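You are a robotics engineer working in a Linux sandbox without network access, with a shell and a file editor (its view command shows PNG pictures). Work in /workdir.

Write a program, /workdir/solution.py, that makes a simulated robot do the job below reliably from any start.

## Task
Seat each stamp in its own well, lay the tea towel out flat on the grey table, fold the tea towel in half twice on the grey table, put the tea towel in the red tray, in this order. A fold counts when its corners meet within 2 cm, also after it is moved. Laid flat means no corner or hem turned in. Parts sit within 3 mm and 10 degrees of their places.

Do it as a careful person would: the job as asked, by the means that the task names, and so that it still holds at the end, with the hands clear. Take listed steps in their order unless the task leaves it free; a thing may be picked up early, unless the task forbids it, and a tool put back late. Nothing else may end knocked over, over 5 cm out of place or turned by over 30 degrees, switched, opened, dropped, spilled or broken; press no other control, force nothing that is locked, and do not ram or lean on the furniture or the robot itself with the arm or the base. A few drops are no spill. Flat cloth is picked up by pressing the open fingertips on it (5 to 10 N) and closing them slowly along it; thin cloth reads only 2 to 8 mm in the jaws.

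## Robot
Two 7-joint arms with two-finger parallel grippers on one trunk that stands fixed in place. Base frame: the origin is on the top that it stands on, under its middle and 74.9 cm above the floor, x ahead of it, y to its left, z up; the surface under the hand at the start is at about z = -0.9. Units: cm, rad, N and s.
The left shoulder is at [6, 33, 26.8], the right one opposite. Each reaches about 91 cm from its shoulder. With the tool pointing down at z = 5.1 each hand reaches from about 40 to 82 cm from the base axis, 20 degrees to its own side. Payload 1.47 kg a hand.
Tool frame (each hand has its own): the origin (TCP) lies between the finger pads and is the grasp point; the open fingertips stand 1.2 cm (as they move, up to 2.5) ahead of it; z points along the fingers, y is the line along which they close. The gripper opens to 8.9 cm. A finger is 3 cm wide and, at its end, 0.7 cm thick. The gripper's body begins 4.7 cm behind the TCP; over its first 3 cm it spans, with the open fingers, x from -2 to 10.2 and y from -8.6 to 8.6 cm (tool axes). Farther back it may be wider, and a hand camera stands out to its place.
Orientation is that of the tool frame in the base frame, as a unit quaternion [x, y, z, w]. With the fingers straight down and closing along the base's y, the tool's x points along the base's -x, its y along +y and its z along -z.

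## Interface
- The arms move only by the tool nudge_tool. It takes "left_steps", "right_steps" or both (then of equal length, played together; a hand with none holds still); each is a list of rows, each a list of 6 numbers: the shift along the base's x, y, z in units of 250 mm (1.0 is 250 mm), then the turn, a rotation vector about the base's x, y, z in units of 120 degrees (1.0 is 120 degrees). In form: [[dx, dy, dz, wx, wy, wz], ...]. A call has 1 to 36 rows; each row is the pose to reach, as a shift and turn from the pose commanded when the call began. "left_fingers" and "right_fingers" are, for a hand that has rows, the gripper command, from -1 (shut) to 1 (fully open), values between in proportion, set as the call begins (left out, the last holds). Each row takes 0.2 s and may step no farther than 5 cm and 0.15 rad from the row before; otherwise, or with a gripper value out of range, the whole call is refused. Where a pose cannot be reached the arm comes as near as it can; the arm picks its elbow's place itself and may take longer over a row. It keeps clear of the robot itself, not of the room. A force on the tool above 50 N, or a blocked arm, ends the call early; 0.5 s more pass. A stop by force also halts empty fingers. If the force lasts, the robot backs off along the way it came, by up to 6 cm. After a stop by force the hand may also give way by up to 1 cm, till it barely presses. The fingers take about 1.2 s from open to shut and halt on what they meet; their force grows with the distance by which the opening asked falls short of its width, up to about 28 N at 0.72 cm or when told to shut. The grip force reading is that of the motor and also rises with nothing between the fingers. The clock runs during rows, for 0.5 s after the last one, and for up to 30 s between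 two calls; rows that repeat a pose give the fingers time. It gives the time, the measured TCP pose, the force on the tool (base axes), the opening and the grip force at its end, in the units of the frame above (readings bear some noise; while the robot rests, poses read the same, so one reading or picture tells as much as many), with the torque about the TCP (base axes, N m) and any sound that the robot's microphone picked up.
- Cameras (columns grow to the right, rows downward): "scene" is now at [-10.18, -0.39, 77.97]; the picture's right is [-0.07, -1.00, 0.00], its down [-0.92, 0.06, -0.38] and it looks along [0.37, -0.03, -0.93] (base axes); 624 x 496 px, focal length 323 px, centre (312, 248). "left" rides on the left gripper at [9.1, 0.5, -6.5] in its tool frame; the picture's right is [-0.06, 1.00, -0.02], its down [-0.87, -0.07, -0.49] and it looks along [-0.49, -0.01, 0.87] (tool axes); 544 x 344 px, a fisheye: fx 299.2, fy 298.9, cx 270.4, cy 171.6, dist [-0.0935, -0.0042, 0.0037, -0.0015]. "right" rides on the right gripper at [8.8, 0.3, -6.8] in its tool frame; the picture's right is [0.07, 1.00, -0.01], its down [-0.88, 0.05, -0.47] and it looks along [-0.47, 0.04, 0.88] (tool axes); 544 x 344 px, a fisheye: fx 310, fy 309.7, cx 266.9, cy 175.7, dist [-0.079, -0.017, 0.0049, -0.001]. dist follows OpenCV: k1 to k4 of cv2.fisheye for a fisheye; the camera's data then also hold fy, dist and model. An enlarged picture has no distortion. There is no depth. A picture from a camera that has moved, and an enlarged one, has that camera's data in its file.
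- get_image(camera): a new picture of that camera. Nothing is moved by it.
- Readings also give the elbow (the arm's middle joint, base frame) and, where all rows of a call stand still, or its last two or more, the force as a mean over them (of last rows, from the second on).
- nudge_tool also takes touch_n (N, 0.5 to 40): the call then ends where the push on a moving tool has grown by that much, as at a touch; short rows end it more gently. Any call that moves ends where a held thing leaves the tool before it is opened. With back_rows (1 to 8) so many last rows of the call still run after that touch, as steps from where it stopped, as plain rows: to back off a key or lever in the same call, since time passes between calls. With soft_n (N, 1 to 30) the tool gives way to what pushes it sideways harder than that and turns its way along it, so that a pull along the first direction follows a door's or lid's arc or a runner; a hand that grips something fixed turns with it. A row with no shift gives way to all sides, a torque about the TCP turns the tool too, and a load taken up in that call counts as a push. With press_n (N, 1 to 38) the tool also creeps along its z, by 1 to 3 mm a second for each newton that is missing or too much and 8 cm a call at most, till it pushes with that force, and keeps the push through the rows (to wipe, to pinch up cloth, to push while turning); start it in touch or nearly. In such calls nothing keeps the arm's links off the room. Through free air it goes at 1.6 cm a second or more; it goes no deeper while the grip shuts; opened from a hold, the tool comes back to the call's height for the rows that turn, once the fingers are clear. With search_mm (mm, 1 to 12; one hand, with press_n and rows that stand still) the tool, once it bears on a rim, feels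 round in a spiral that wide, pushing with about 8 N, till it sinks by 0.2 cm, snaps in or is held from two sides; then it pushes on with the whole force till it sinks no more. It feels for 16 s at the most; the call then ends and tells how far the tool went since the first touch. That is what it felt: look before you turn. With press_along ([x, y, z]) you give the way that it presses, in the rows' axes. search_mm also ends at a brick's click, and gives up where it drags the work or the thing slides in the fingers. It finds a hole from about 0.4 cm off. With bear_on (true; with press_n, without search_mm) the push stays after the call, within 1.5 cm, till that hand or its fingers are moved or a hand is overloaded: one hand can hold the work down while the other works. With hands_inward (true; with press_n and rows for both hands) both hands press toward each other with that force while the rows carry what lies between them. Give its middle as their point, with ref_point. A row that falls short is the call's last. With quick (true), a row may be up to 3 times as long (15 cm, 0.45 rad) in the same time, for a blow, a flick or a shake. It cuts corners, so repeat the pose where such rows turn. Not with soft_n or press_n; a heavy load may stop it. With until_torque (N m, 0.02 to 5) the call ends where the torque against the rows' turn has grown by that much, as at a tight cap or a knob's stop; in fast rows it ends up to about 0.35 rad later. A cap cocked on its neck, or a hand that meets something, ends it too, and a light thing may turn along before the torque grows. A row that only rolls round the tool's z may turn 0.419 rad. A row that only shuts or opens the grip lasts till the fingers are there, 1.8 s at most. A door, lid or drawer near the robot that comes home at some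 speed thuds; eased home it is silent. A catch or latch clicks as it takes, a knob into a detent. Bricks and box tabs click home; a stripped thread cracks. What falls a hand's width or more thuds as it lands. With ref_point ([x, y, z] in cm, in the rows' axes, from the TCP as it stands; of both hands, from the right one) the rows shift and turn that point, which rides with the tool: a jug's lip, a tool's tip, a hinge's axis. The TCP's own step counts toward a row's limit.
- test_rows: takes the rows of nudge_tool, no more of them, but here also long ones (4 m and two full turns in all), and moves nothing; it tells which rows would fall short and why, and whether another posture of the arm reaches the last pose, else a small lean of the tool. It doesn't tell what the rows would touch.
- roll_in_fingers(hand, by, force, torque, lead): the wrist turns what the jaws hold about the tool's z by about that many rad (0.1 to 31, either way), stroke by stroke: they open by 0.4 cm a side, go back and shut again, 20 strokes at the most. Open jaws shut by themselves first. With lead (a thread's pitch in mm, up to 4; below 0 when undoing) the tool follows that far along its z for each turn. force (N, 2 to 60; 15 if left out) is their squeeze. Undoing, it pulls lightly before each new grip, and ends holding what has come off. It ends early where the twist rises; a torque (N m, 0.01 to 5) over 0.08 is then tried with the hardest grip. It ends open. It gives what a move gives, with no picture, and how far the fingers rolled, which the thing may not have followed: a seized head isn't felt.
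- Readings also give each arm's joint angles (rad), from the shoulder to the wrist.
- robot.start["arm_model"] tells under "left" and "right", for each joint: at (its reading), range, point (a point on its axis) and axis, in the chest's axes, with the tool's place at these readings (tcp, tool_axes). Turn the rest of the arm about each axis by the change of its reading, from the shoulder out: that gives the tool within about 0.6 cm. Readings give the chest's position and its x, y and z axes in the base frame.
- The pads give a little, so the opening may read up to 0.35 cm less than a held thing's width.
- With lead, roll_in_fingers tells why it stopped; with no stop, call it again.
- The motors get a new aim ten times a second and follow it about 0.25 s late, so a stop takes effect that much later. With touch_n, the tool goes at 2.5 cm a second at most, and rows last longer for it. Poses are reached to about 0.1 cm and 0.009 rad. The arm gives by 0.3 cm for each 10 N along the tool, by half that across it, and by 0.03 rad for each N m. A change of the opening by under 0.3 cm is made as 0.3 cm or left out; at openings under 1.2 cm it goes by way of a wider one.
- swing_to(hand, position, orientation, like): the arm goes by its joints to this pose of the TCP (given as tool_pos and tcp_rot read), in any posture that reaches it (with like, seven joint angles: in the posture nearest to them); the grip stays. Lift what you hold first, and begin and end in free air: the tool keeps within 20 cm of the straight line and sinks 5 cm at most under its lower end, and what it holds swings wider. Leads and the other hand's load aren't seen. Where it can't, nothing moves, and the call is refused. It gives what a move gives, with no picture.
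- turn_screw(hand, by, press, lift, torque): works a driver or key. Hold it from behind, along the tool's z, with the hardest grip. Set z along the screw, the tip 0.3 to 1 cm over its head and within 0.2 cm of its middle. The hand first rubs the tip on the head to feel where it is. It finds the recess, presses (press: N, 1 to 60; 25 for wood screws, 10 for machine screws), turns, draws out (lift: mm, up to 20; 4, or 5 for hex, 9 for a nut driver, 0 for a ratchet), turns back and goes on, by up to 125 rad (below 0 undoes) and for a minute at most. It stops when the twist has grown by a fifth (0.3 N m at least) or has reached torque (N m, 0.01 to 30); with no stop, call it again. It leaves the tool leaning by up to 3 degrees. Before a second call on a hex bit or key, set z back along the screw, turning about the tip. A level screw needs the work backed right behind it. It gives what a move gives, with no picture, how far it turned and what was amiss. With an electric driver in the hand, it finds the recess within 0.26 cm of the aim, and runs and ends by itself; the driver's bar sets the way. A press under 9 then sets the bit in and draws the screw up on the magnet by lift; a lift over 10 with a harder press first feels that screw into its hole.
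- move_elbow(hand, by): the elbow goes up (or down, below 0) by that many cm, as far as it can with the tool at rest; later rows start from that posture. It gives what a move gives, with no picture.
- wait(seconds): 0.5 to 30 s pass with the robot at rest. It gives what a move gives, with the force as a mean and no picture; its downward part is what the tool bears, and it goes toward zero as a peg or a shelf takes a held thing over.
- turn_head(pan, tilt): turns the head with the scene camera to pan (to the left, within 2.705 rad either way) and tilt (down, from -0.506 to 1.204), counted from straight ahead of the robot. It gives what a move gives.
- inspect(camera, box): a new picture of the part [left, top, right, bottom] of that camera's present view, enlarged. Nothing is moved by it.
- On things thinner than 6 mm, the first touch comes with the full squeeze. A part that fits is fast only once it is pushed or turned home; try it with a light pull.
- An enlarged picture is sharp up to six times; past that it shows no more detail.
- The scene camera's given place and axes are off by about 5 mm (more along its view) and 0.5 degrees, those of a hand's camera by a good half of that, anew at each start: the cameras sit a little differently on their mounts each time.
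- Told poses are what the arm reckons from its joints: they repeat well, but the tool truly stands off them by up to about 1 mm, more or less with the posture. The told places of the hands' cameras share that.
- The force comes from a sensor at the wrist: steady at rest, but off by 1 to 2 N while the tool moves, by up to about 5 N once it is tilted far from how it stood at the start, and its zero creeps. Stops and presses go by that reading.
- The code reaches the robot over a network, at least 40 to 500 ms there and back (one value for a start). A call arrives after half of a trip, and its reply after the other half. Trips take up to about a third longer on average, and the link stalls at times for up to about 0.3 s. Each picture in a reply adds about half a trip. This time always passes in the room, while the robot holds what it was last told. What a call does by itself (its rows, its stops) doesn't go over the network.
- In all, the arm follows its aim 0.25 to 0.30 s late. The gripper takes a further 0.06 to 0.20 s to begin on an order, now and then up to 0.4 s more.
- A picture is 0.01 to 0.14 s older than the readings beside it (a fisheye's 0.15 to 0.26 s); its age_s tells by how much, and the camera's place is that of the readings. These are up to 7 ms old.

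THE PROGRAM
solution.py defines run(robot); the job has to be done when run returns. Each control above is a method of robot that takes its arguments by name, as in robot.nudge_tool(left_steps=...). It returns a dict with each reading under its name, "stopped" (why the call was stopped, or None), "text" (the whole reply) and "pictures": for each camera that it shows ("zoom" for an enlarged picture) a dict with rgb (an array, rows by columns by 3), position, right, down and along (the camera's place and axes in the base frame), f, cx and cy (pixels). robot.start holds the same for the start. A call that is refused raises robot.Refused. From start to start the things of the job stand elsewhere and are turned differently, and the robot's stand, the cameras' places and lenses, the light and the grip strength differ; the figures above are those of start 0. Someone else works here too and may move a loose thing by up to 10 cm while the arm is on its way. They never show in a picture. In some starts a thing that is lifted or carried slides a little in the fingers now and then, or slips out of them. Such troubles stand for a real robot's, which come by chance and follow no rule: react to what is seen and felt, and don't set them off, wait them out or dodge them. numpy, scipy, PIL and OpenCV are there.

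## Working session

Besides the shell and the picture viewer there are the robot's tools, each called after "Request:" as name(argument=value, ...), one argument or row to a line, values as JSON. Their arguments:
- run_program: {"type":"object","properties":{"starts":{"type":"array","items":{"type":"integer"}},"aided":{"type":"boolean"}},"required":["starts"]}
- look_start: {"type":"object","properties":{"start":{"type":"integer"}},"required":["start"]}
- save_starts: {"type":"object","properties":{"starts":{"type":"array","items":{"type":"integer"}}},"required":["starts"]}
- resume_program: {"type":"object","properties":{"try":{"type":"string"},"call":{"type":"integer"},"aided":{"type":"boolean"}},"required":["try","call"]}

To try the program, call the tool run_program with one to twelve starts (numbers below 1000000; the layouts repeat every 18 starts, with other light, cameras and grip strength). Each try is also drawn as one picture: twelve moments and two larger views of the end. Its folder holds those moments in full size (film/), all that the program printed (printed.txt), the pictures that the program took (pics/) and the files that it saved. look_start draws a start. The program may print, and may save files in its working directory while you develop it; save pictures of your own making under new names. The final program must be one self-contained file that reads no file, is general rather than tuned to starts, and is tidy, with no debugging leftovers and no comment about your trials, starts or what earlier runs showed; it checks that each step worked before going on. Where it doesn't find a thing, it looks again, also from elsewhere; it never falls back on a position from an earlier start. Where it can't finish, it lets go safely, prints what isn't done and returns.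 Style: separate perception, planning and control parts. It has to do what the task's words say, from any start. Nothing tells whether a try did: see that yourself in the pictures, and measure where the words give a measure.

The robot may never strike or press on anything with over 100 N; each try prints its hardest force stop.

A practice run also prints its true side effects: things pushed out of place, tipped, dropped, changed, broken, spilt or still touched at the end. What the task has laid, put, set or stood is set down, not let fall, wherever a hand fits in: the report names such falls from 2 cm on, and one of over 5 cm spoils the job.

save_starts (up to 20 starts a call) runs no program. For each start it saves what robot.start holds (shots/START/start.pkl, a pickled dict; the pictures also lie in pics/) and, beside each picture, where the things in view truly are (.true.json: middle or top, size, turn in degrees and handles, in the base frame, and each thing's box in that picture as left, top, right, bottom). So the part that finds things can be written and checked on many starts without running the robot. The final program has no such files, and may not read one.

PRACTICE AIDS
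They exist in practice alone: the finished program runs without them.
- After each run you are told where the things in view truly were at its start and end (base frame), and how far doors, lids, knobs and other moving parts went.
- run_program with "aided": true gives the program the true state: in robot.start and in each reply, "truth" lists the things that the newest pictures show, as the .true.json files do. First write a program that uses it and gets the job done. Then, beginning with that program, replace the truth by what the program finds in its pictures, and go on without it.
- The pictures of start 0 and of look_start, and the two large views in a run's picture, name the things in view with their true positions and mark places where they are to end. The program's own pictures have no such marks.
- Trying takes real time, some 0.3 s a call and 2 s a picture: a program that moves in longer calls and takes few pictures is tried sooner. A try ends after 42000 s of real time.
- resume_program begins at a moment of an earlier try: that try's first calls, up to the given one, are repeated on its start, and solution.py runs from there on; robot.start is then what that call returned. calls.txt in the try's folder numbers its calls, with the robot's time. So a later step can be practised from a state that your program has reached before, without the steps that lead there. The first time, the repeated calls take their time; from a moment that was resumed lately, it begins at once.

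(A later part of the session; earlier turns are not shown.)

View /workdir/out/m.png

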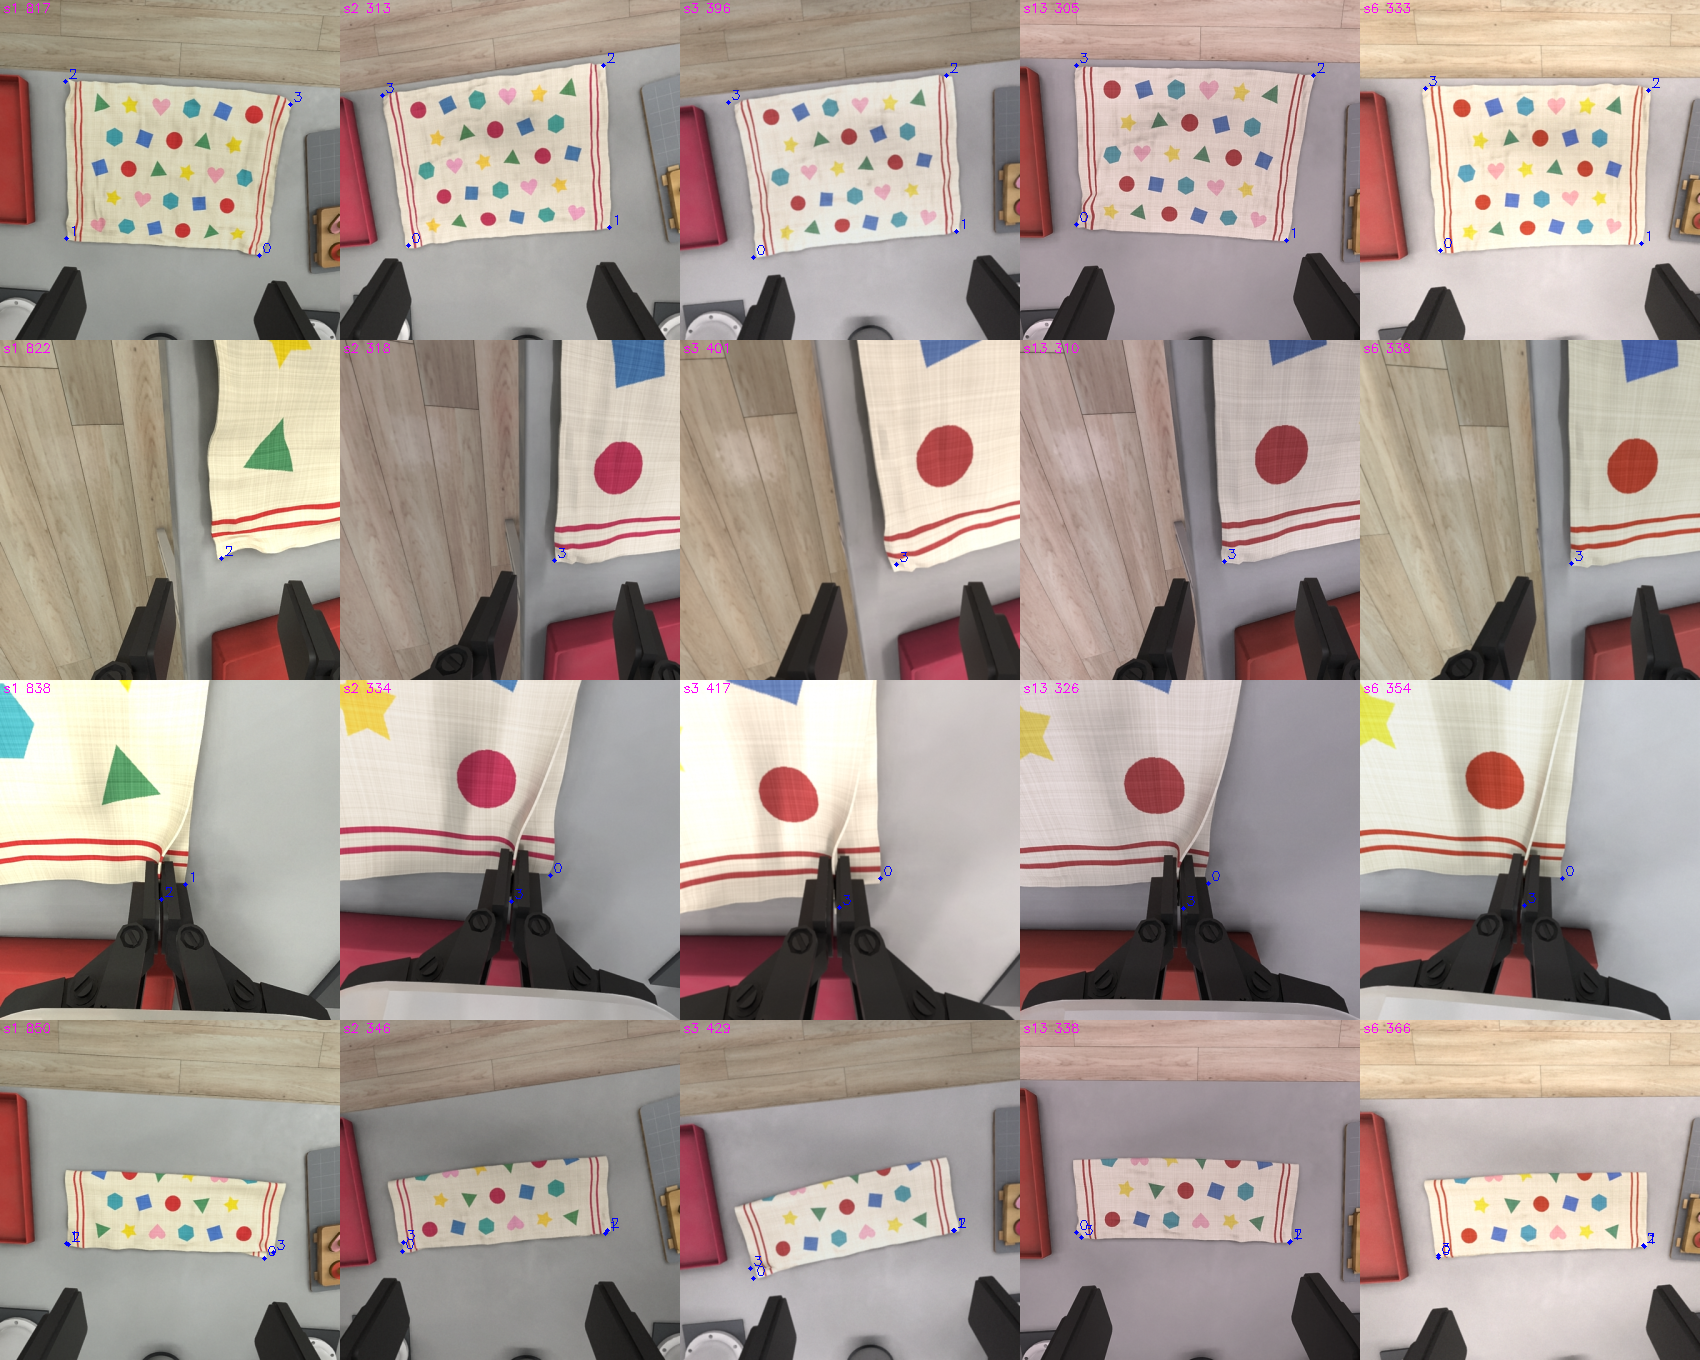

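```bash
cd /workdir && wc -l src/*.py && cat src/a_base.py
```

```text
  318 src/a_base.py
  260 src/b_see.py
  228 src/c_stamps.py
  163 src/d_towel.py
   77 src/f_plan.py
   97 src/g_plan.py
  219 src/h_job.py
  468 src/i_towel.py
   49 src/z_run.py
 1879 total
"""Seat the stamps, then lay out, fold twice and put away the tea towel.

Units are cm, rad and N in the robot's base frame. The file has four parts: geometry and
control, perception, planning, and the steps of the job.
"""
from collections import namedtuple
from contextlib import suppress
from copy import copy

import cv2
import numpy as np
from scipy import ndimage as ndi
from scipy.optimize import least_squares, linear_sum_assignment
from scipy.spatial.transform import Rotation

HANDS = ("left", "right")
SIDE = {"left": 1, "right": -1}
OTHER = {"left": "right", "right": "left"}
SHOULDER = {"left": np.array([6.0, 33.0]), "right": np.array([6.0, -33.0])}
FULL_OPENING = 8.9
TIP = 2.55            # the nearly shut fingertips stand this far ahead of the TCP
ELBOW_RADIUS = 5.5
ELBOW_LIMIT = 3.13    # folded farther, the arm swings its elbow out by itself
UP = np.array([0.0, 0.0, 1.0])
# Balls that cover a hand with its camera: x, y, z in the tool frame, and the radius.
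HAND_BALLS = np.array([[9, 0, -7, 3.5], [0, 3.5, -8, 4.5], [0, -3.5, -8, 4.5], [0, 0, -16, 5.5], [0, 0, -25, 5.5]])


class Setback(Exception):
    """A step did not work out; the caller looks again and retries or gives up."""


# ======================================================================================
# Geometry
# ======================================================================================

def wrap(angle, period=2 * np.pi):
    return (angle + period / 2) % period - period / 2


def norm(v):
    return np.linalg.norm(v, axis=-1)


def unit(v):
    v = np.asarray(v, float)
    return v / np.maximum(norm(v), 1e-9)[..., None]


def cross(a, b):
    return a[..., 0] * b[..., 1] - a[..., 1] * b[..., 0]


def heading(v):
    return np.arctan2(v[1], v[0])


def direction(angle):
    return np.stack([np.cos(angle), np.sin(angle)], -1)


def turned(v, angle):
    c, s = np.cos(angle), np.sin(angle)
    return np.asarray(v, float) @ np.array([[c, s], [-s, c]])


def at(p, z):
    """The point or points p at the height z."""
    p = np.asarray(p, float)[..., :2]
    return np.concatenate([p, np.full(p.shape[:-1] + (1,), z)], -1)


def leaning(lean):
    """The rotation that swings a downward axis toward the level vector lean, by its length."""
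    return Rotation.from_rotvec([lean[1], -lean[0], 0.0]).as_matrix()


def tool_axes(yaw, lean=(0.0, 0.0)):
    """Fingers down, the camera's side toward yaw, and then leant."""
    c, s = np.cos(yaw), np.sin(yaw)
    return leaning(lean) @ np.array([[c, s, 0.0], [s, -c, 0.0], [0.0, 0.0, -1.0]])


def yaw_and_lean(axes):
    z = axes[:, 2]
    lean = unit(z[:2]) * np.arctan2(norm(z[:2]), -z[2])
    return heading(leaning(-lean) @ axes[:, 0]), lean


def tip_ahead(opening):
    """How far the fingertips stand ahead of the TCP."""
    return np.interp(opening, (3, 4, 6, FULL_OPENING), (TIP, 2.48, 2.15, 1.29))


def azimuth(hand, p):
    return heading(np.asarray(p[:2]) - SHOULDER[hand])


def reach_lean(hand, p):
    """The lean that keeps the arm off its own base when near, and off its full length when far."""
    out = p[..., :2] - SHOULDER[hand]
    nearest = np.interp(p[..., 2], (5, 17), (24, 30))
    farthest = 7.6 + np.sqrt(62.5 ** 2 - np.minimum(p[..., 2] - 2, 58) ** 2)
    return unit(out) * (norm(out) - np.clip(norm(out), nearest, farthest))[..., None] / 24


class Line(namedtuple("Line", "point normal")):
    """A line on the table, with the side that counts as positive."""

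    def distance(self, points):
        return (np.asarray(points)[..., :2] - self.point) @ self.normal

    def x_at(self, y):
        return self.point[0] - (y - self.point[1]) * self.normal[1] / self.normal[0]


# ======================================================================================
# Control
# ======================================================================================

Pose = namedtuple("Pose", "position yaw lean", defaults=(None, (0.0, 0.0)))


def exact_pose(hand, position, axes):
    """The pose that gives the tool just these axes, whatever lean its reach would add."""
    yaw, lean = yaw_and_lean(axes)
    return Pose(position, yaw, lean - reach_lean(hand, position))


class Linkage:
    """One arm's joints, to foresee where its elbow goes."""

    def __init__(self, model, chest):
        self.model = {key: np.array(model[key], float) for key in ("at", "point", "axis", "tcp", "tool_axes")}
        self.chest = np.array(chest, float)

    def _pose(self, joints):
        """The tool's position and axes, the Jacobian (m and rad) and the elbow."""
        model, turn, origin, points, axes = self.model, np.eye(3), self.chest, [], []
        turns = Rotation.from_rotvec(model["axis"] * (joints - model["at"])[:, None]).as_matrix()
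        for point, axis, own in zip(model["point"], model["axis"], turns):
            points.append(origin + turn @ point)
            axes.append(turn @ axis)
            origin, turn = origin + turn @ (point - own @ point), turn @ own
        tcp = origin + turn @ model["tcp"]
        jacobian = np.c_[np.cross(axes, tcp - np.array(points)) / 100, axes].T
        return tcp, turn @ model["tool_axes"].T, jacobian, points[3]

    def follow(self, joints, rows, free=1.0):
        """The joints and the elbow at each row, as the free joints make the least moves."""
        postures, elbows = [], []
        for position, axes in rows:
            for share in (0.5, 1.0, 1.0):
                tcp, now, jacobian, elbow = self._pose(joints)
                jacobian = jacobian * free
                error = np.r_[(position - tcp) / 100, Rotation.from_matrix(axes @ now.T).as_rotvec()]
                move = jacobian.T @ np.linalg.solve(jacobian @ jacobian.T + 1e-4 * np.eye(6), error)
                joints = joints + share * move / max(1.0, norm(move) / 0.6)
            postures.append(joints)
            elbows.append(elbow)
        return np.array(postures), np.array(elbows)

    def swivelled(self, joints, row, twist):
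        """The posture for the same pose of the tool in which the third joint reads twist."""
        q = joints
        guess = np.array([q[0] + q[2] - twist, q[1] * np.cos(q[2]), twist, q[3], 0.0, q[5], q[6] + q[4] * np.cos(q[5])])
        return self.follow(guess, [row] * 3, np.arange(7) != 2)[0][-1]


class Arms:
    """Moves the hands through lists of poses and keeps the newest readings."""

    def __init__(self, robot):
        self.robot = robot
        self.readings = robot.start
        self.linkages = {hand: Linkage(robot.start["arm_model"][hand], robot.start["chest position"])
                         for hand in HANDS}
        self.wall = None      # the line behind the robot that the elbows keep clear of
        self.gripping = set()

    def call(self, name, **arguments):
        try:
            reply = getattr(self.robot, name)(**arguments)
        except self.robot.Refused as refusal:
            raise Setback(str(refusal)) from refusal
        if "left_tool_pos" in reply:
            self.readings = reply
        return reply

    def position(self, hand):
        return np.array(self.readings[hand + "_tool_pos"], float)

    def axes(self, hand):
        return Rotation.from_quat(self.readings[hand + "_tcp_rot"]).as_matrix()

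    def yaw(self, hand):
        return yaw_and_lean(self.axes(hand))[0]

    def joints(self, hand):
        return np.array(self.readings[hand + "_joint angles"], float)

    def opening(self, hand):
        return self.readings[hand + "_grip_width"]

    def squeeze(self, hand):
        return self.readings[hand + "_grasp_force"]

    def force(self, hand):
        return np.array(self.readings[hand + "_wrist_force"], float)

    def span(self):
        return norm(self.position("left") - self.position("right"))

    def _state(self, hand):
        """Position, lean and yaw in one vector; the yaw counts the turns of the wrist."""
        p = self.position(hand)
        yaw, lean = yaw_and_lean(self.axes(hand))
        wound = azimuth(hand, p) + SIDE[hand] * self.joints(hand)[6]
        return np.r_[p, lean - reach_lean(hand, p), wound + wrap(yaw - wound)]

    def _rows(self, routes, step):
        """Cut routes into short rows; the hands pass their poses at the same time."""
        rows = {hand: [self._state(hand)] for hand in routes}
        for poses in zip(*routes.values()):
            legs, effort, shares = {}, np.full(40, 1e-6), np.linspace(0, 1, 41)
            for hand, pose in zip(routes, poses):
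                last, ahead = rows[hand][-1], azimuth(hand, pose.position)
                yaw = last[5] if pose.yaw is None else ahead + wrap(pose.yaw - ahead)
                legs[hand] = np.r_[pose.position, pose.lean, yaw] - last
                fine = last + np.outer(shares, legs[hand])
                fine[:, 3:5] += reach_lean(hand, fine)
                steps = np.diff(fine, axis=0)
                effort = np.max([effort, norm(steps[:, :3]) / step, norm(steps[:, 3:]) / 0.13], 0)
            effort = np.r_[0, np.cumsum(effort)]
            shares = np.interp(np.linspace(0, effort[-1], 2 + int(effort[-1]))[1:], effort, shares)
            for hand, leg in legs.items():
                rows[hand] += list(rows[hand][-1] + np.outer(shares, leg))
        return {hand: [(r[:3], tool_axes(r[5], r[3:5] + reach_lean(hand, r))) for r in rows[hand]] for hand in rows}

    def _mind_elbow(self, hand, rows):
        """Change the arm's posture first if it has drifted or would bring the elbow near the wall."""
        linkage, joints = self.linkages[hand], self.joints(hand)
        enough = min(ELBOW_RADIUS + 3, self.wall.distance(self.readings[hand + "_elbow"]) - 0.7)

        def room(start):
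            postures, elbows = linkage.follow(start, rows[1:])
            if postures[:, 3].max() > max(ELBOW_LIMIT, joints[3] + 0.01):
                return 0.0
            return min(self.wall.distance(elbows).min(), ELBOW_RADIUS + 3)

        present = room(joints)
        drifted = abs(joints[2]) > 0.7 and hand not in self.gripping and self.position(hand)[2] > 10
        if present >= enough and not drifted:
            return
        postures = [linkage.swivelled(joints, rows[0], twist) for twist in (0.0, -0.5, 0.5)]
        rooms = [room(posture) for posture in postures]
        if max(rooms + [present]) < min(enough, ELBOW_RADIUS + 1.5):
            raise Setback(f"the {hand} elbow has no room")
        if max(rooms) >= present + (0.0 if drifted else 0.5):
            self.call("swing_to", hand=hand, position=self.position(hand).tolist(),
                      orientation=list(self.readings[hand + "_tcp_rot"]), like=postures[np.argmax(rooms)].tolist())

    def _mind_hands(self, rows):
        """Refuse rows that bring the two hands together."""
        left, right = (np.array([p + HAND_BALLS[:, :3] @ axes.T
                                 for p, axes in rows.get(hand, [(self.position(hand), self.axes(hand))])])
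                       for hand in HANDS)
        gaps = (norm(left[:, :, None] - right[:, None]) - HAND_BALLS[:, 3:] - HAND_BALLS[:, 3]).min((1, 2))
        if gaps.min() < min(1.5, gaps[0] - 0.2):
            raise Setback("the hands would meet")

    def move(self, routes, step=4.5, opening=None, **options):
        """Take each hand through its pose or poses. Tells whether a touch ended the move."""
        routes = {hand: [r] if isinstance(r, Pose) else r for hand, r in routes.items()}
        rows = self._rows(routes, step)
        self._mind_hands(rows)
        for hand in rows if self.wall else ():
            self._mind_elbow(hand, rows[hand])
        while any(len(r) > 1 for r in rows.values()):
            steps = {hand: np.array([np.r_[(p - r[0][0]) / 25,
                                           Rotation.from_matrix(m @ r[0][1].T).as_rotvec() / np.radians(120)]
                                     for p, m in r[1:37]]) for hand, r in rows.items()}
            count = min(np.argmax(np.r_[norm(s[:, 3:]) > 0.98, True]) for s in steps.values())
            stopped = self._nudge({hand: s[:count] for hand, s in steps.items()}, opening, options)
            if not stopped:
                rows = {hand: r[count:] for hand, r in rows.items()}
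            elif "left the tool" in stopped and not self.gripping & set(routes):
                return self.move(routes, step, opening, **options)
            elif "touch_n" in options and "left the tool" not in stopped and "blocked" not in stopped:
                return True
            else:
                raise Setback(stopped)
        return False

    def go(self, hand, position, yaw=None, lean=(0.0, 0.0), **options):
        return self.move({hand: Pose(position, yaw, lean)}, **options)

    def shifted(self, hand, offset):
        """The hand's present pose, moved by an offset."""
        state = self._state(hand)
        return Pose(state[:3] + offset, None, state[3:5])

    def shift(self, hands, offset, **options):
        return self.move({hand: self.shifted(hand, offset) for hand in hands}, **options)

    def stay(self, hands, opening=None, rows=1, **options):
        """Keep the hands where they are, while the fingers move or the tools press."""
        self._nudge({hand: np.zeros((rows, 6)) for hand in hands}, opening, options)

    def _nudge(self, steps, opening, options):
        arguments = {hand + "_steps": s.tolist() for hand, s in steps.items()}
        if opening is not None:
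            command = float(np.clip(2 * opening / FULL_OPENING - 1, -1, 1))
            arguments.update({hand + "_fingers": command for hand in steps})
            self.gripping = self.gripping | set(steps) if opening == 0 else self.gripping - set(steps)
        return self.call("nudge_tool", **arguments, **options)["stopped"]
```

```bash
cd /workdir && cat src/i_towel.py
```

```text
# ======================================================================================
# The job: the tray and the towel
# ======================================================================================

PINCH_OPENING = 4.5
SCOOP_OPENING = 5.0


class Tray:
    """Slides the tray out of the towel's way and home again, with the left hand."""

    HAND = "left"

    def __init__(self, bench):
        self.bench, self.arms = bench, bench.arms
        self.home = None
        self.load = None      # the outline of what was last seen in it

    def find(self):
        """Its outline, as the hand's camera sees it."""
        self.bench.park()
        rough = find_tray(self.bench.cameras.plan("scene", self.bench.over((42, 30), 0), np.array([27, 34]), 0.2))
        for target in ([rough.centre] if rough else []) + [(42, 36), (42, 20)]:
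            target = self.bench.over(target, 0)
            self.arms.move({self.HAND: viewpoint(self.HAND, target, 46, 0.36)}, opening=FULL_OPENING)
            plan = self.bench.cameras.plan(self.HAND, target, np.array([24, 30]), 0.15)
            box = find_tray(plan)
            if box:
                box = box.lengthwise(0.0)
                self.load = load_of(box, Plan(plan.view, self.bench.over(box.centre, 1.5), 20, 0.1, plan.grey, False))
                return box
        raise Setback("the tray was not found")

    def make_room(self, up_to):
        """Slide it to the left along the table's far edge, so that its right wall stands at that y."""
        table, box = self.bench.table, self.find()
        self.home = self.home or box
        y = min(up_to, table.point(0.5, 1)[1] - 4 - box.size[1]) + box.size[1] / 2
        return self._slide(box, np.array([table.edge(1).x_at(y) - 2 - box.size[0] / 2, y]), table.yaw)

    def put_back(self):
        if self.home:
            self._slide(self.find(), self.home.centre, self.home.yaw)

    def _slide(self, box, centre, yaw):
        """Take the tray by the middle of its right wall and slide it. Gives where it then stands."""
        arms, hand, over, grip = self.arms, self.HAND, self.bench.over, (0, -0.98)
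        for _ in range(4):
            way = [box._replace(centre=box.centre + share * (centre - box.centre), yaw=box.yaw + share * (yaw - box.yaw))
                   for share in (0.25, 0.5, 0.75, 1.0)]
            if norm(way[-1].corners() - box.corners()).max() < 2:
                return box
            with suppress(Setback):
                arms.move({hand: [Pose(over(box.point(*grip), z), box.yaw) for z in (12, 6.2)]}, opening=2.8)
                if not arms.shift([hand], -2.1 * UP, step=0.5, touch_n=5):
                    arms.stay([hand], 0)
                    arms.move({hand: [Pose(over(stop.point(*grip), 4.1), stop.yaw) for stop in way]}, step=2)
            arms.stay([hand], 2.5)
            arms.shift([hand], 10 * UP)
            box = self.find()
        raise Setback("the tray does not slide")


class Towel:
    """Ways to see and to handle the towel, in a lane between the board and the tray."""

    def __init__(self, bench, tray):
        self.bench, self.arms, self.cameras, self.over, self.tray = bench, bench.arms, bench.cameras, bench.over, tray
        self.lane = max(bench.board.corners()[:, 1].max() + TOWEL_LENGTH / 2 + 3.5, 0.0)
        self.edge = bench.table.edge(1).x_at(self.lane)
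        self.released = np.array([self.edge, self.lane])      # where the fingers last let go of it

    def spot(self, back, left=0.0):
        """The point so far back from the table's far edge, and to the left of the lane's middle."""
        table = self.bench.table
        return (table.edge(1).x_at(self.lane), self.lane) + turned((-back, left + 20 * table.yaw), table.yaw)

    def clear_lane(self):
        return self.tray.make_room(self.lane + TOWEL_LENGTH / 2 + 6.5)

    def outline(self, plan, margin=1.0):
        allowed = (self.bench.table.depth(plan.xy) > margin) & (self.bench.board.depth(plan.xy) < 0.5)
        mask = towel_mask(plan, allowed & ~plan.grown(tray_mask(plan), 0.45))
        if plan.area(mask) < 8:
            raise Setback("the towel is not in sight")
        return plan.outline(mask)

    def look(self, camera="scene"):
        plan = self.cameras.plan(camera, self.over((37, self.lane + 2), 0), np.array([29, 33]), 0.125)
        outline = self.outline(plan)
        return outline, find_corners(plan, outline)

    def measure(self):
        """See the flat or folded towel and the table's edge from above, with the camera that was calibrated."""
        self.bench.park()
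        above = viewpoint("right", self.over(self.spot(19), 0), 48, 0.36, 0.0, (0.36, 0))
        self.arms.move({"right": above}, opening=FULL_OPENING)
        plan = self.cameras.plan("right", self.over(self.spot(21), 0.3), np.array([27, 28]), 0.1)
        self.bench.table = with_edge_of(self.bench.table, find_table(plan))
        return fit_sheet(self.outline(plan, 0.2))

    def pair(self, middle, height, span, across=np.pi / 2, yaws=(0.0, 0.0), lean=(0.0, 0.0)):
        """Poses for both hands; across is the heading from the right to the left one, and yaws count from it."""
        return {hand: Pose(self.over(middle + SIDE[hand] * span / 2 * direction(across), height), across + yaw, lean)
                for hand, yaw in zip(HANDS, yaws)}

    def through(self, *pairs, **options):
        return self.arms.move({hand: [pair[hand] for pair in pairs] for hand in HANDS}, **options)

    def holds(self, hand):
        return hand in self.arms.gripping and self.arms.opening(hand) > 0.04

    def check(self, hands=HANDS):
        if not all(self.holds(hand) for hand in hands):
            raise Setback("the towel is not in the fingers")

    def carry(self, *pairs, step=3.0):
        self.through(*pairs, step=step)
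        self.check()

    def press_on(self, hands, force):
        for _ in range(6):
            self.arms.stay(hands, rows=4, press_n=force)
            if all(self.arms.force(hand)[2] > 0.4 * force for hand in hands):
                return
        raise Setback("the fingers do not reach the towel")

    def pat(self, points, yaw, height):
        """Press the cloth down at a point for each hand."""
        self.arms.move({hand: Pose(self.over(point, 9), yaw) for hand, point in points.items()}, opening=1.5)
        self.arms.move({hand: Pose(self.over(point, TIP + height), yaw) for hand, point in points.items()}, step=2)
        self.press_on(points, 6)
        self.arms.shift(points, 5 * UP, step=3)

    def pinch(self, hands):
        """Press the open fingertips on the cloth, close them along it and lift. Tells whether it is held."""
        self.arms.stay(hands, rows=3, press_n=10)
        self.arms.stay(hands, 1.25, press_n=10)
        self.arms.stay(hands, 0.5)
        return self.shut_and_lift(hands)

    def shut_and_lift(self, hands):
        arms = self.arms
        with suppress(Setback):
            arms.shift(hands, 0.3 * UP, opening=0)
            arms.stay(hands, 0, rows=2)
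            arms.shift(hands, 1.5 * UP, step=1)
        return all(self.holds(hand) for hand in hands)

    def unpinch(self, hands):
        """Open the fingers while they press, which draws the pinched ridge flat again."""
        self.released = np.mean([self.arms.position(hand)[:2] for hand in hands], 0)
        self.arms.stay(hands, rows=2, press_n=5)
        self.arms.stay(hands, 3.0, press_n=5)
        self.arms.stay(hands, 6.0, rows=2, press_n=5)

    def set_down(self, hand):
        """Lay what the hand holds down in the lane."""
        place = np.clip(self.arms.position(hand)[:2], (22, self.lane - 17), (self.edge - 8, self.lane + 20))
        with suppress(Setback):
            self.arms.go(hand, self.over(place, 4.0), step=3)
            self.unpinch([hand])
        self.arms.stay([hand], 6.0)
        self.arms.shift([hand], 10 * UP, step=3)

    def let_go(self):
        """Put down whatever is held and park the hands."""
        for hand in sorted(HANDS, key=self.holds):
            with suppress(Setback):
                if self.holds(hand):
                    self.set_down(hand)
                else:
                    self.arms.stay([hand], 3.0)
                    self.arms.shift([hand], max(0.0, 14 - self.arms.position(hand)[2]) * UP)
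                self.bench.park([hand])


class Spreading(Towel):
    """Lays the towel out flat: by the two corners of a long hem it is drawn over the table's edge."""

    def run(self, earlier_tries):
        self.clear_lane()
        self.bench.park()
        self._take_long_hem(earlier_tries)
        self._lay_down()
        return self._smooth()

    def _abreast(self, x, height, span, yaws=(0.0, 0.0), lean=0.0, aside=0.0):
        """The hands on either side of the lane, in line with the table's edge."""
        return self.pair(self.spot(self.edge - x, aside), height, span, np.pi / 2 + self.bench.table.yaw,
                         np.subtract(yaws, np.pi / 2), (lean, 0.0))

    def _take_long_hem(self, earlier_tries):
        """Get hold of one corner, and fan the towel out so that its neighbour on a long hem comes free."""
        first = first_corner(*self.look(), self.released)
        hand, other, side = first.hand, OTHER[first.hand], SIDE[first.hand]
        if side * (first.tip[1] - self.lane) < -14:
            self.bench.park([other], 48)
        self._take(hand, first)
        tail = self._hang_out(hand) if earlier_tries or not first.true else self._turn_heap(hand)
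        if not first.true:
            raise Setback("no corner was free")
        end = loose_end(self.look()[0], tail)
        twist = np.pi if end.outward[0] > -0.3 else 0.0
        self._take(other, end, twist)
        self._fan_out(hand, np.array([-0.63, np.pi / 2 - twist])[::side] * side)
        second = partner(self.look()[1], hand, self.arms.position(hand))
        if second is None:
            raise Setback("no long hem was found")
        self._take(other, second)

    def _take(self, hand, corner, twist=0.0):
        """Look at the corner from close by and pinch it."""
        def pose(height):
            place, yaw = corner_grip(corner)
            return Pose(self.over(place, height), yaw + twist)

        for _ in range(3):
            self.arms.move({hand: pose(13)}, opening=PINCH_OPENING)
            plan = self.cameras.plan(hand, self.over(corner.tip, 0.1), 10, 0.08)
            corner = seen_again(corner, plan, self.outline(plan))
            if corner is None:
                raise Setback("the corner has moved")
            self.arms.move({hand: pose(3.1)}, step=3)
            if self.pinch([hand]):
                return
        raise Setback("the towel cannot be pinched")

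    def _turn_heap(self, hand):
        """Drag the held corner round to the hand's own side. Gives the direction in which the far end lies."""
        side = SIDE[hand]
        self.arms.move({hand: [Pose(self.over((21, self.lane + 10 * side), 7), 0.4 * side),
                               Pose(self.over((31, self.lane + 23 * side), 9), -0.1 * side)]}, step=3)
        self.check([hand])
        return 1.0, -0.2 * side

    def _hang_out(self, hand):
        """Let the towel hang and trail it along the lane. Gives the direction in which the far end lies."""
        side = SIDE[hand]
        self.arms.move({hand: [Pose(self.over(self.arms.position(hand), 12)), Pose(self.over((30, self.lane), 38)),
                               Pose(self.over((18, self.lane - 4 * side), 55), -1.7 * side)]}, step=4)
        self.arms.stay([hand], rows=3)
        self.check([hand])
        self.arms.go(hand, self.over((58, self.lane + 14 * side), 22), -1.7 * side, step=3)
        self.check([hand])
        return -1.0, -0.4 * side

    def _fan_out(self, hand, yaws):
        """Stretch the towel between the hands and drag it broadside on; then only that hand holds on."""
        def hold(x, height, lean=0.0):
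            return self._abreast(x, height, span, yaws, lean, 2 + 3 * SIDE[hand])

        span, other = self._stretch(36, 32, yaws, 47, -0.2) - 1.5, OTHER[hand]
        self.carry(hold(26, 32, -0.4), step=2)
        self.arms.stay(HANDS, rows=3)
        self.carry(hold(33, 23, -0.3), hold(self.edge - 5, 9), step=2.5)
        self.arms.go(other, self.over(self.arms.position(other), 4.5))
        self.arms.stay([other], 6.0)
        self.arms.shift([other], 10 * UP, step=3)
        self.bench.park([other])

    def _stretch(self, x, height, yaws, most, lean=0.0):
        """Raise both hands, swing them round to the sides of the lane and draw the towel taut. Gives their span."""
        self.arms.move({hand: Pose(self.over(self.arms.position(hand), 16)) for hand in HANDS}, step=3.5)
        span = max(self.arms.span(), 24)
        self.carry(self._abreast(x, height, span, yaws, lean), step=3.5)
        self.through(self._abreast(x, height, max(most, span), yaws, lean), step=0.3, touch_n=2.5)
        self.check()
        return self.arms.span()

    def _lay_down(self):
        def hold(x, height, lean=0.0):
            return self._abreast(x, height, span, lean=lean)

        span = self._stretch(48, 37, (0.0, 0.0), TOWEL_LENGTH + 1) - 0.7
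        if not TOWEL_LENGTH - 12 < span < TOWEL_LENGTH - 0.5:
            raise Setback("this is not a long hem")
        end = self.edge - TOWEL_WIDTH - 2
        self.carry(hold(self.edge + 3, 36, 0.3), hold(self.edge + 3, 19, 0.3), step=2)
        self.carry(hold(self.edge - 12, 10), hold(end - 1.5, 6), hold(end + 0.5, 3.2), step=2.2)
        self.unpinch(HANDS)
        self.arms.shift(HANDS, np.array([-1.5, 0, 0]), step=0.5, press_n=4)
        self.arms.shift(HANDS, 6 * UP, step=3)

    def _smooth(self):
        """Stroke the wrinkles out, pull the towel square, and see that nothing is turned in."""
        sheet = self.measure()
        for attempt in range(6):
            if sheet.lacking.max() > 11 or sheet.gaps.max() > 4:
                raise Setback("the towel did not open")
            strokes = (hem_strokes(sheet) if attempt < 3 else []) or squaring_strokes(sheet)
            if not strokes:
                break
            for left, right, by in strokes:
                self._pull(sheet.inside(left), sheet.inside(right), by)
            sheet = self.measure()
        for _ in range(2):
            if sheet.gaps.max() > 0.85:
                for corner in np.flatnonzero(sheet.gaps > 0.85):
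                    self._brush(sheet, corner)
                sheet = self.measure()
        if not lies_flat(sheet):
            raise Setback("a corner or a hem is turned in")
        return sheet

    def _pull(self, left, right, by):
        """Press the fingertips on two points of the towel and slide them apart."""
        arms, points = self.arms, dict(zip(HANDS, (left, right)))
        self.through(self._abreast(38, 14, 44))
        arms.move({hand: [Pose(self.over(points[hand], z), 0.0) for z in (7, 3.0)] for hand in HANDS},
                  step=3.5, opening=1.5)
        arms.stay(HANDS, rows=2, press_n=4)
        arms.move({hand: arms.shifted(hand, at(SIDE[hand] * by * unit(left - right), 0)) for hand in HANDS},
                  step=0.4, press_n=4)
        arms.shift(HANDS, 5 * UP)
        self.through(self._abreast(38, 14, 44))

    def _brush(self, sheet, corner):
        """Stroke outward just over a corner, to turn down a tip that stands up."""
        hand, yaw = HANDS[corner // 2], self.bench.table.yaw + np.pi / 4 * (1 if corner % 2 else -1)
        self.through(self._abreast(38, 14, 44), opening=0.5)
        self.arms.go(hand, self.over(sheet.inside(corner, 3.5), 6), yaw)
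        self.arms.move({hand: [Pose(self.over(sheet.inside(corner, by), TIP + 0.4), yaw) for by in (3.5, -1.5)]}, step=0.8)
        self.arms.shift([hand], 5 * UP)
        self.pat({hand: sheet.inside(corner, 0.5)}, yaw, 0.5)


class Folding(Towel):
    """Folds the towel and carries it. All its layers are taken at once, by scooping them up at the table's edge."""

    def first_fold(self, flat):
        half = self._fold(FLAT, flat, 1.6, 1.0)
        self._in_shape(HALVED, half)
        self.bench.park()
        self.pat({"left": half.inside(0, 1.2), "right": half.inside(3, 1.2)}, self.bench.table.yaw, 0.8)
        return self.measure()

    def second_fold(self, half):
        packet = self._in_shape(QUARTERED, self._fold(HALVED, half, 2.9, 1.5))
        self.bench.park()
        for corner in (2, 1):
            self.pat({"left": packet.inside(corner, 1.3)}, self.bench.table.yaw - np.pi / 2, 1.1)
        return self._in_shape(QUARTERED, self.measure())

    def put_in_tray(self, packet):
        """Take the folded towel by its fold and lay it into the tray, its open end first."""
        arms, hand, tray = self.arms, "left", self.clear_lane()
        self._take_far_edge(QUARTERED, packet)
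        arms.move({hand: lifting_way(hand, self._tips(hand), self.bench.table.yaw)}, step=2)
        self.check([hand])
        way = loading_way(hand, tray, self.bench.z)
        arms.move({hand: way[:1]}, step=2)
        arms.stay([hand], rows=3)
        self.check([hand])
        arms.move({hand: way[1:]}, step=1.5)
        self.check([hand])
        arms.stay([hand], 2.2, rows=2)
        arms.shift([hand], -6 * arms.axes(hand)[:, 2], step=1.5)
        load = self._load()
        for ahead, left in ((0.8, 0), (-0.8, -0.75), (-0.8, 0.75)):
            self.pat({hand: load.point(ahead, left)}, tray.yaw - np.pi / 2, TRAY_FLOOR + 1.1)
        self._load()

    def take_from_tray(self):
        """Bring a towel that landed badly in the tray back onto the table."""
        self.tray.find()
        if self.tray.load:
            self.arms.move({"left": [Pose(self.over(self.tray.load.centre, z), 0.0) for z in (14, 4.4)]}, 3, PINCH_OPENING)
            self.press_on(["left"], 6)
            if self.pinch(["left"]):
                self.arms.move({"left": [Pose(self.over(point, 42)) for point in (self.tray.load.centre, self.spot(22))]}, 3)
            self.let_go()

    def _load(self):
        self.tray.find()
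        load = self.tray.load
        if load is None or np.abs(load.size - QUARTERED.size - 0.7).max() > 2.8:
            raise Setback("the towel does not lie folded in the tray")
        return load

    @staticmethod
    def _in_shape(stage, sheet):
        sheet = stage.facing(sheet)
        if sheet is None:
            raise Setback("the towel's corners do not meet")
        return sheet

    def _tips(self, hand):
        return self.arms.position(hand) + TIP * self.arms.axes(hand)[:, 2]

    def _fold(self, stage, sheet, short, height):
        """Lay the far hem onto the near one. The fingertips stop short of it by the length of cloth that they hold."""
        sheet = self._take_far_edge(stage, sheet)
        yaw = self.bench.table.yaw
        feet = {hand: self.over(sheet.point(-1, left) + short * direction(yaw), height) for hand, left in stage.grips.items()}
        self.arms.move({hand: folding_arc(hand, self._tips(hand), foot, yaw) for hand, foot in feet.items()}, step=2)
        self.check(feet)
        self._lay_lip(feet, stage.grips, yaw)
        return self.measure()

    def _take_far_edge(self, stage, sheet):
        """Bring the towel to the table's edge and scoop it up there. Gives the place of what stays on the table."""
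        for _ in range(5):
            sheet, table = self._in_shape(stage, sheet), self.bench.table
            goal = self.spot(1.4, 0 if stage is FLAT else 11 - self.lane)
            hems = {hand: sheet.point(1, left) for hand, left in stage.grips.items()}
            self.bench.park()
            if np.abs(table.edge(1).distance(sheet.corners[[0, 3]]) - 1.4).max() > 0.6 or norm(sheet.point(1, 0) - goal) > 3:
                self._slide({hand: sheet.point(*place) for hand, place in stage.presses.items()}, sheet, goal)
            elif self._hover(hems):
                self._scoop(hems)
                drawn = table.edge(1).distance(sheet.point(1, 0)) + LIP - 0.1
                return sheet._replace(corners=sheet.corners + drawn * direction(table.yaw))
            sheet = self.measure()
        raise Setback("the towel does not come to the table's edge")

    def _slide(self, points, sheet, goal):
        """Press the spread fingertips on the towel and move it as a whole, until its far edge lies square at goal."""
        def route(hand, shares, z):
            return [Pose(at(middle + share * shift + turned(points[hand] - middle, share * turn), z), sheet.yaw + share * turn)
                    for share in shares]

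        arms, opening, middle, turn = self.arms, 7.0, sheet.point(0, 0), wrap(self.bench.table.yaw - sheet.yaw)
        shift = goal - turned(sheet.point(1, 0) - middle, turn) - middle
        arms.move({hand: route(hand, [0], self.bench.z + 10) for hand in points}, opening=opening)
        arms.move({hand: route(hand, [0], self.bench.z + tip_ahead(opening) + 0.9) for hand in points}, step=3)
        self.press_on(points, 4)
        shares = np.linspace(0, 1, 2 + int(abs(turn) / 0.12))[1:]
        arms.move({hand: route(hand, shares, arms.position(hand)[2]) for hand in points}, step=1.5, press_n=4)
        arms.shift(points, 6 * UP, step=3)

    def _scoop_poses(self, hems, height):
        """Poses with the near fingertip at that height over the hem, and the far one beyond the table's edge."""
        yaw, half = self.bench.table.yaw, SCOOP_OPENING / 2
        to_middle = at((half * np.cos(SCOOP_LEAN) - LIP) * direction(yaw), -half * np.sin(SCOOP_LEAN))
        return {hand: hem_pose(hand, self.over(hem, height) + to_middle, yaw, SCOOP_LEAN, SCOOP_OPENING)
                for hand, hem in hems.items()}

    def _hover(self, hems):
        """Bring the hands over the hem. Tells whether it is still there."""
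        self.arms.move(self._scoop_poses(hems, 6), opening=SCOOP_OPENING)
        with suppress(Setback):
            plans = {hand: self.cameras.plan(hand, self.over(hem, 0.4), 9, 0.06) for hand, hem in hems.items()}
            return all(hem_lies_at(self.outline(plans[hand], 0.2), hem, hand, self.bench.table.yaw) for hand, hem in hems.items())
        return False

    def _scoop(self, hems):
        """The near finger draws the hem over the table's edge, and the far one turns it up between the pads."""
        arms, edge = self.arms, self.bench.table.edge(1)
        arms.move(self._scoop_poses(hems, 0.5), step=2)
        self.press_on(hems, 5)
        for width in (SCOOP_OPENING, 3.5, 2.2, 1.25):
            inside = 0.1 + width / 2 * np.sin(SCOOP_LEAN) ** 2
            arms.move({hand: arms.shifted(hand, at((inside - edge.distance(self._tips(hand))) * edge.normal, 0))
                       for hand in hems}, 0.4, width, press_n=5)
        self.shut_and_lift(hems)
        self.check(hems)

    def _lay_lip(self, feet, outward, yaw):
        """Let go of the upturned hem, stroke it down with the far finger and press it."""
        arms, opening = self.arms, 2.5
        way = ((0, 0, 0.6), (0.25, 1, 0.6), (1.85, 1, 0.5), (3, 1, 0), (4.4, 1.5, -0.1), (4, 1, 0.5), (2.7, 0.5, 0.5), (2.7, 0.5, -0.1))
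        arms.stay(feet, opening, rows=2)
        arms.move({hand: [hem_pose(hand, foot + at(turned((-back, out * outward[hand]), yaw), up), yaw) for back, out, up in way]
                   for hand, foot in feet.items()}, step=0.8)
        self.press_on(feet, 6)
        arms.shift(feet, 7 * UP, step=2)
```

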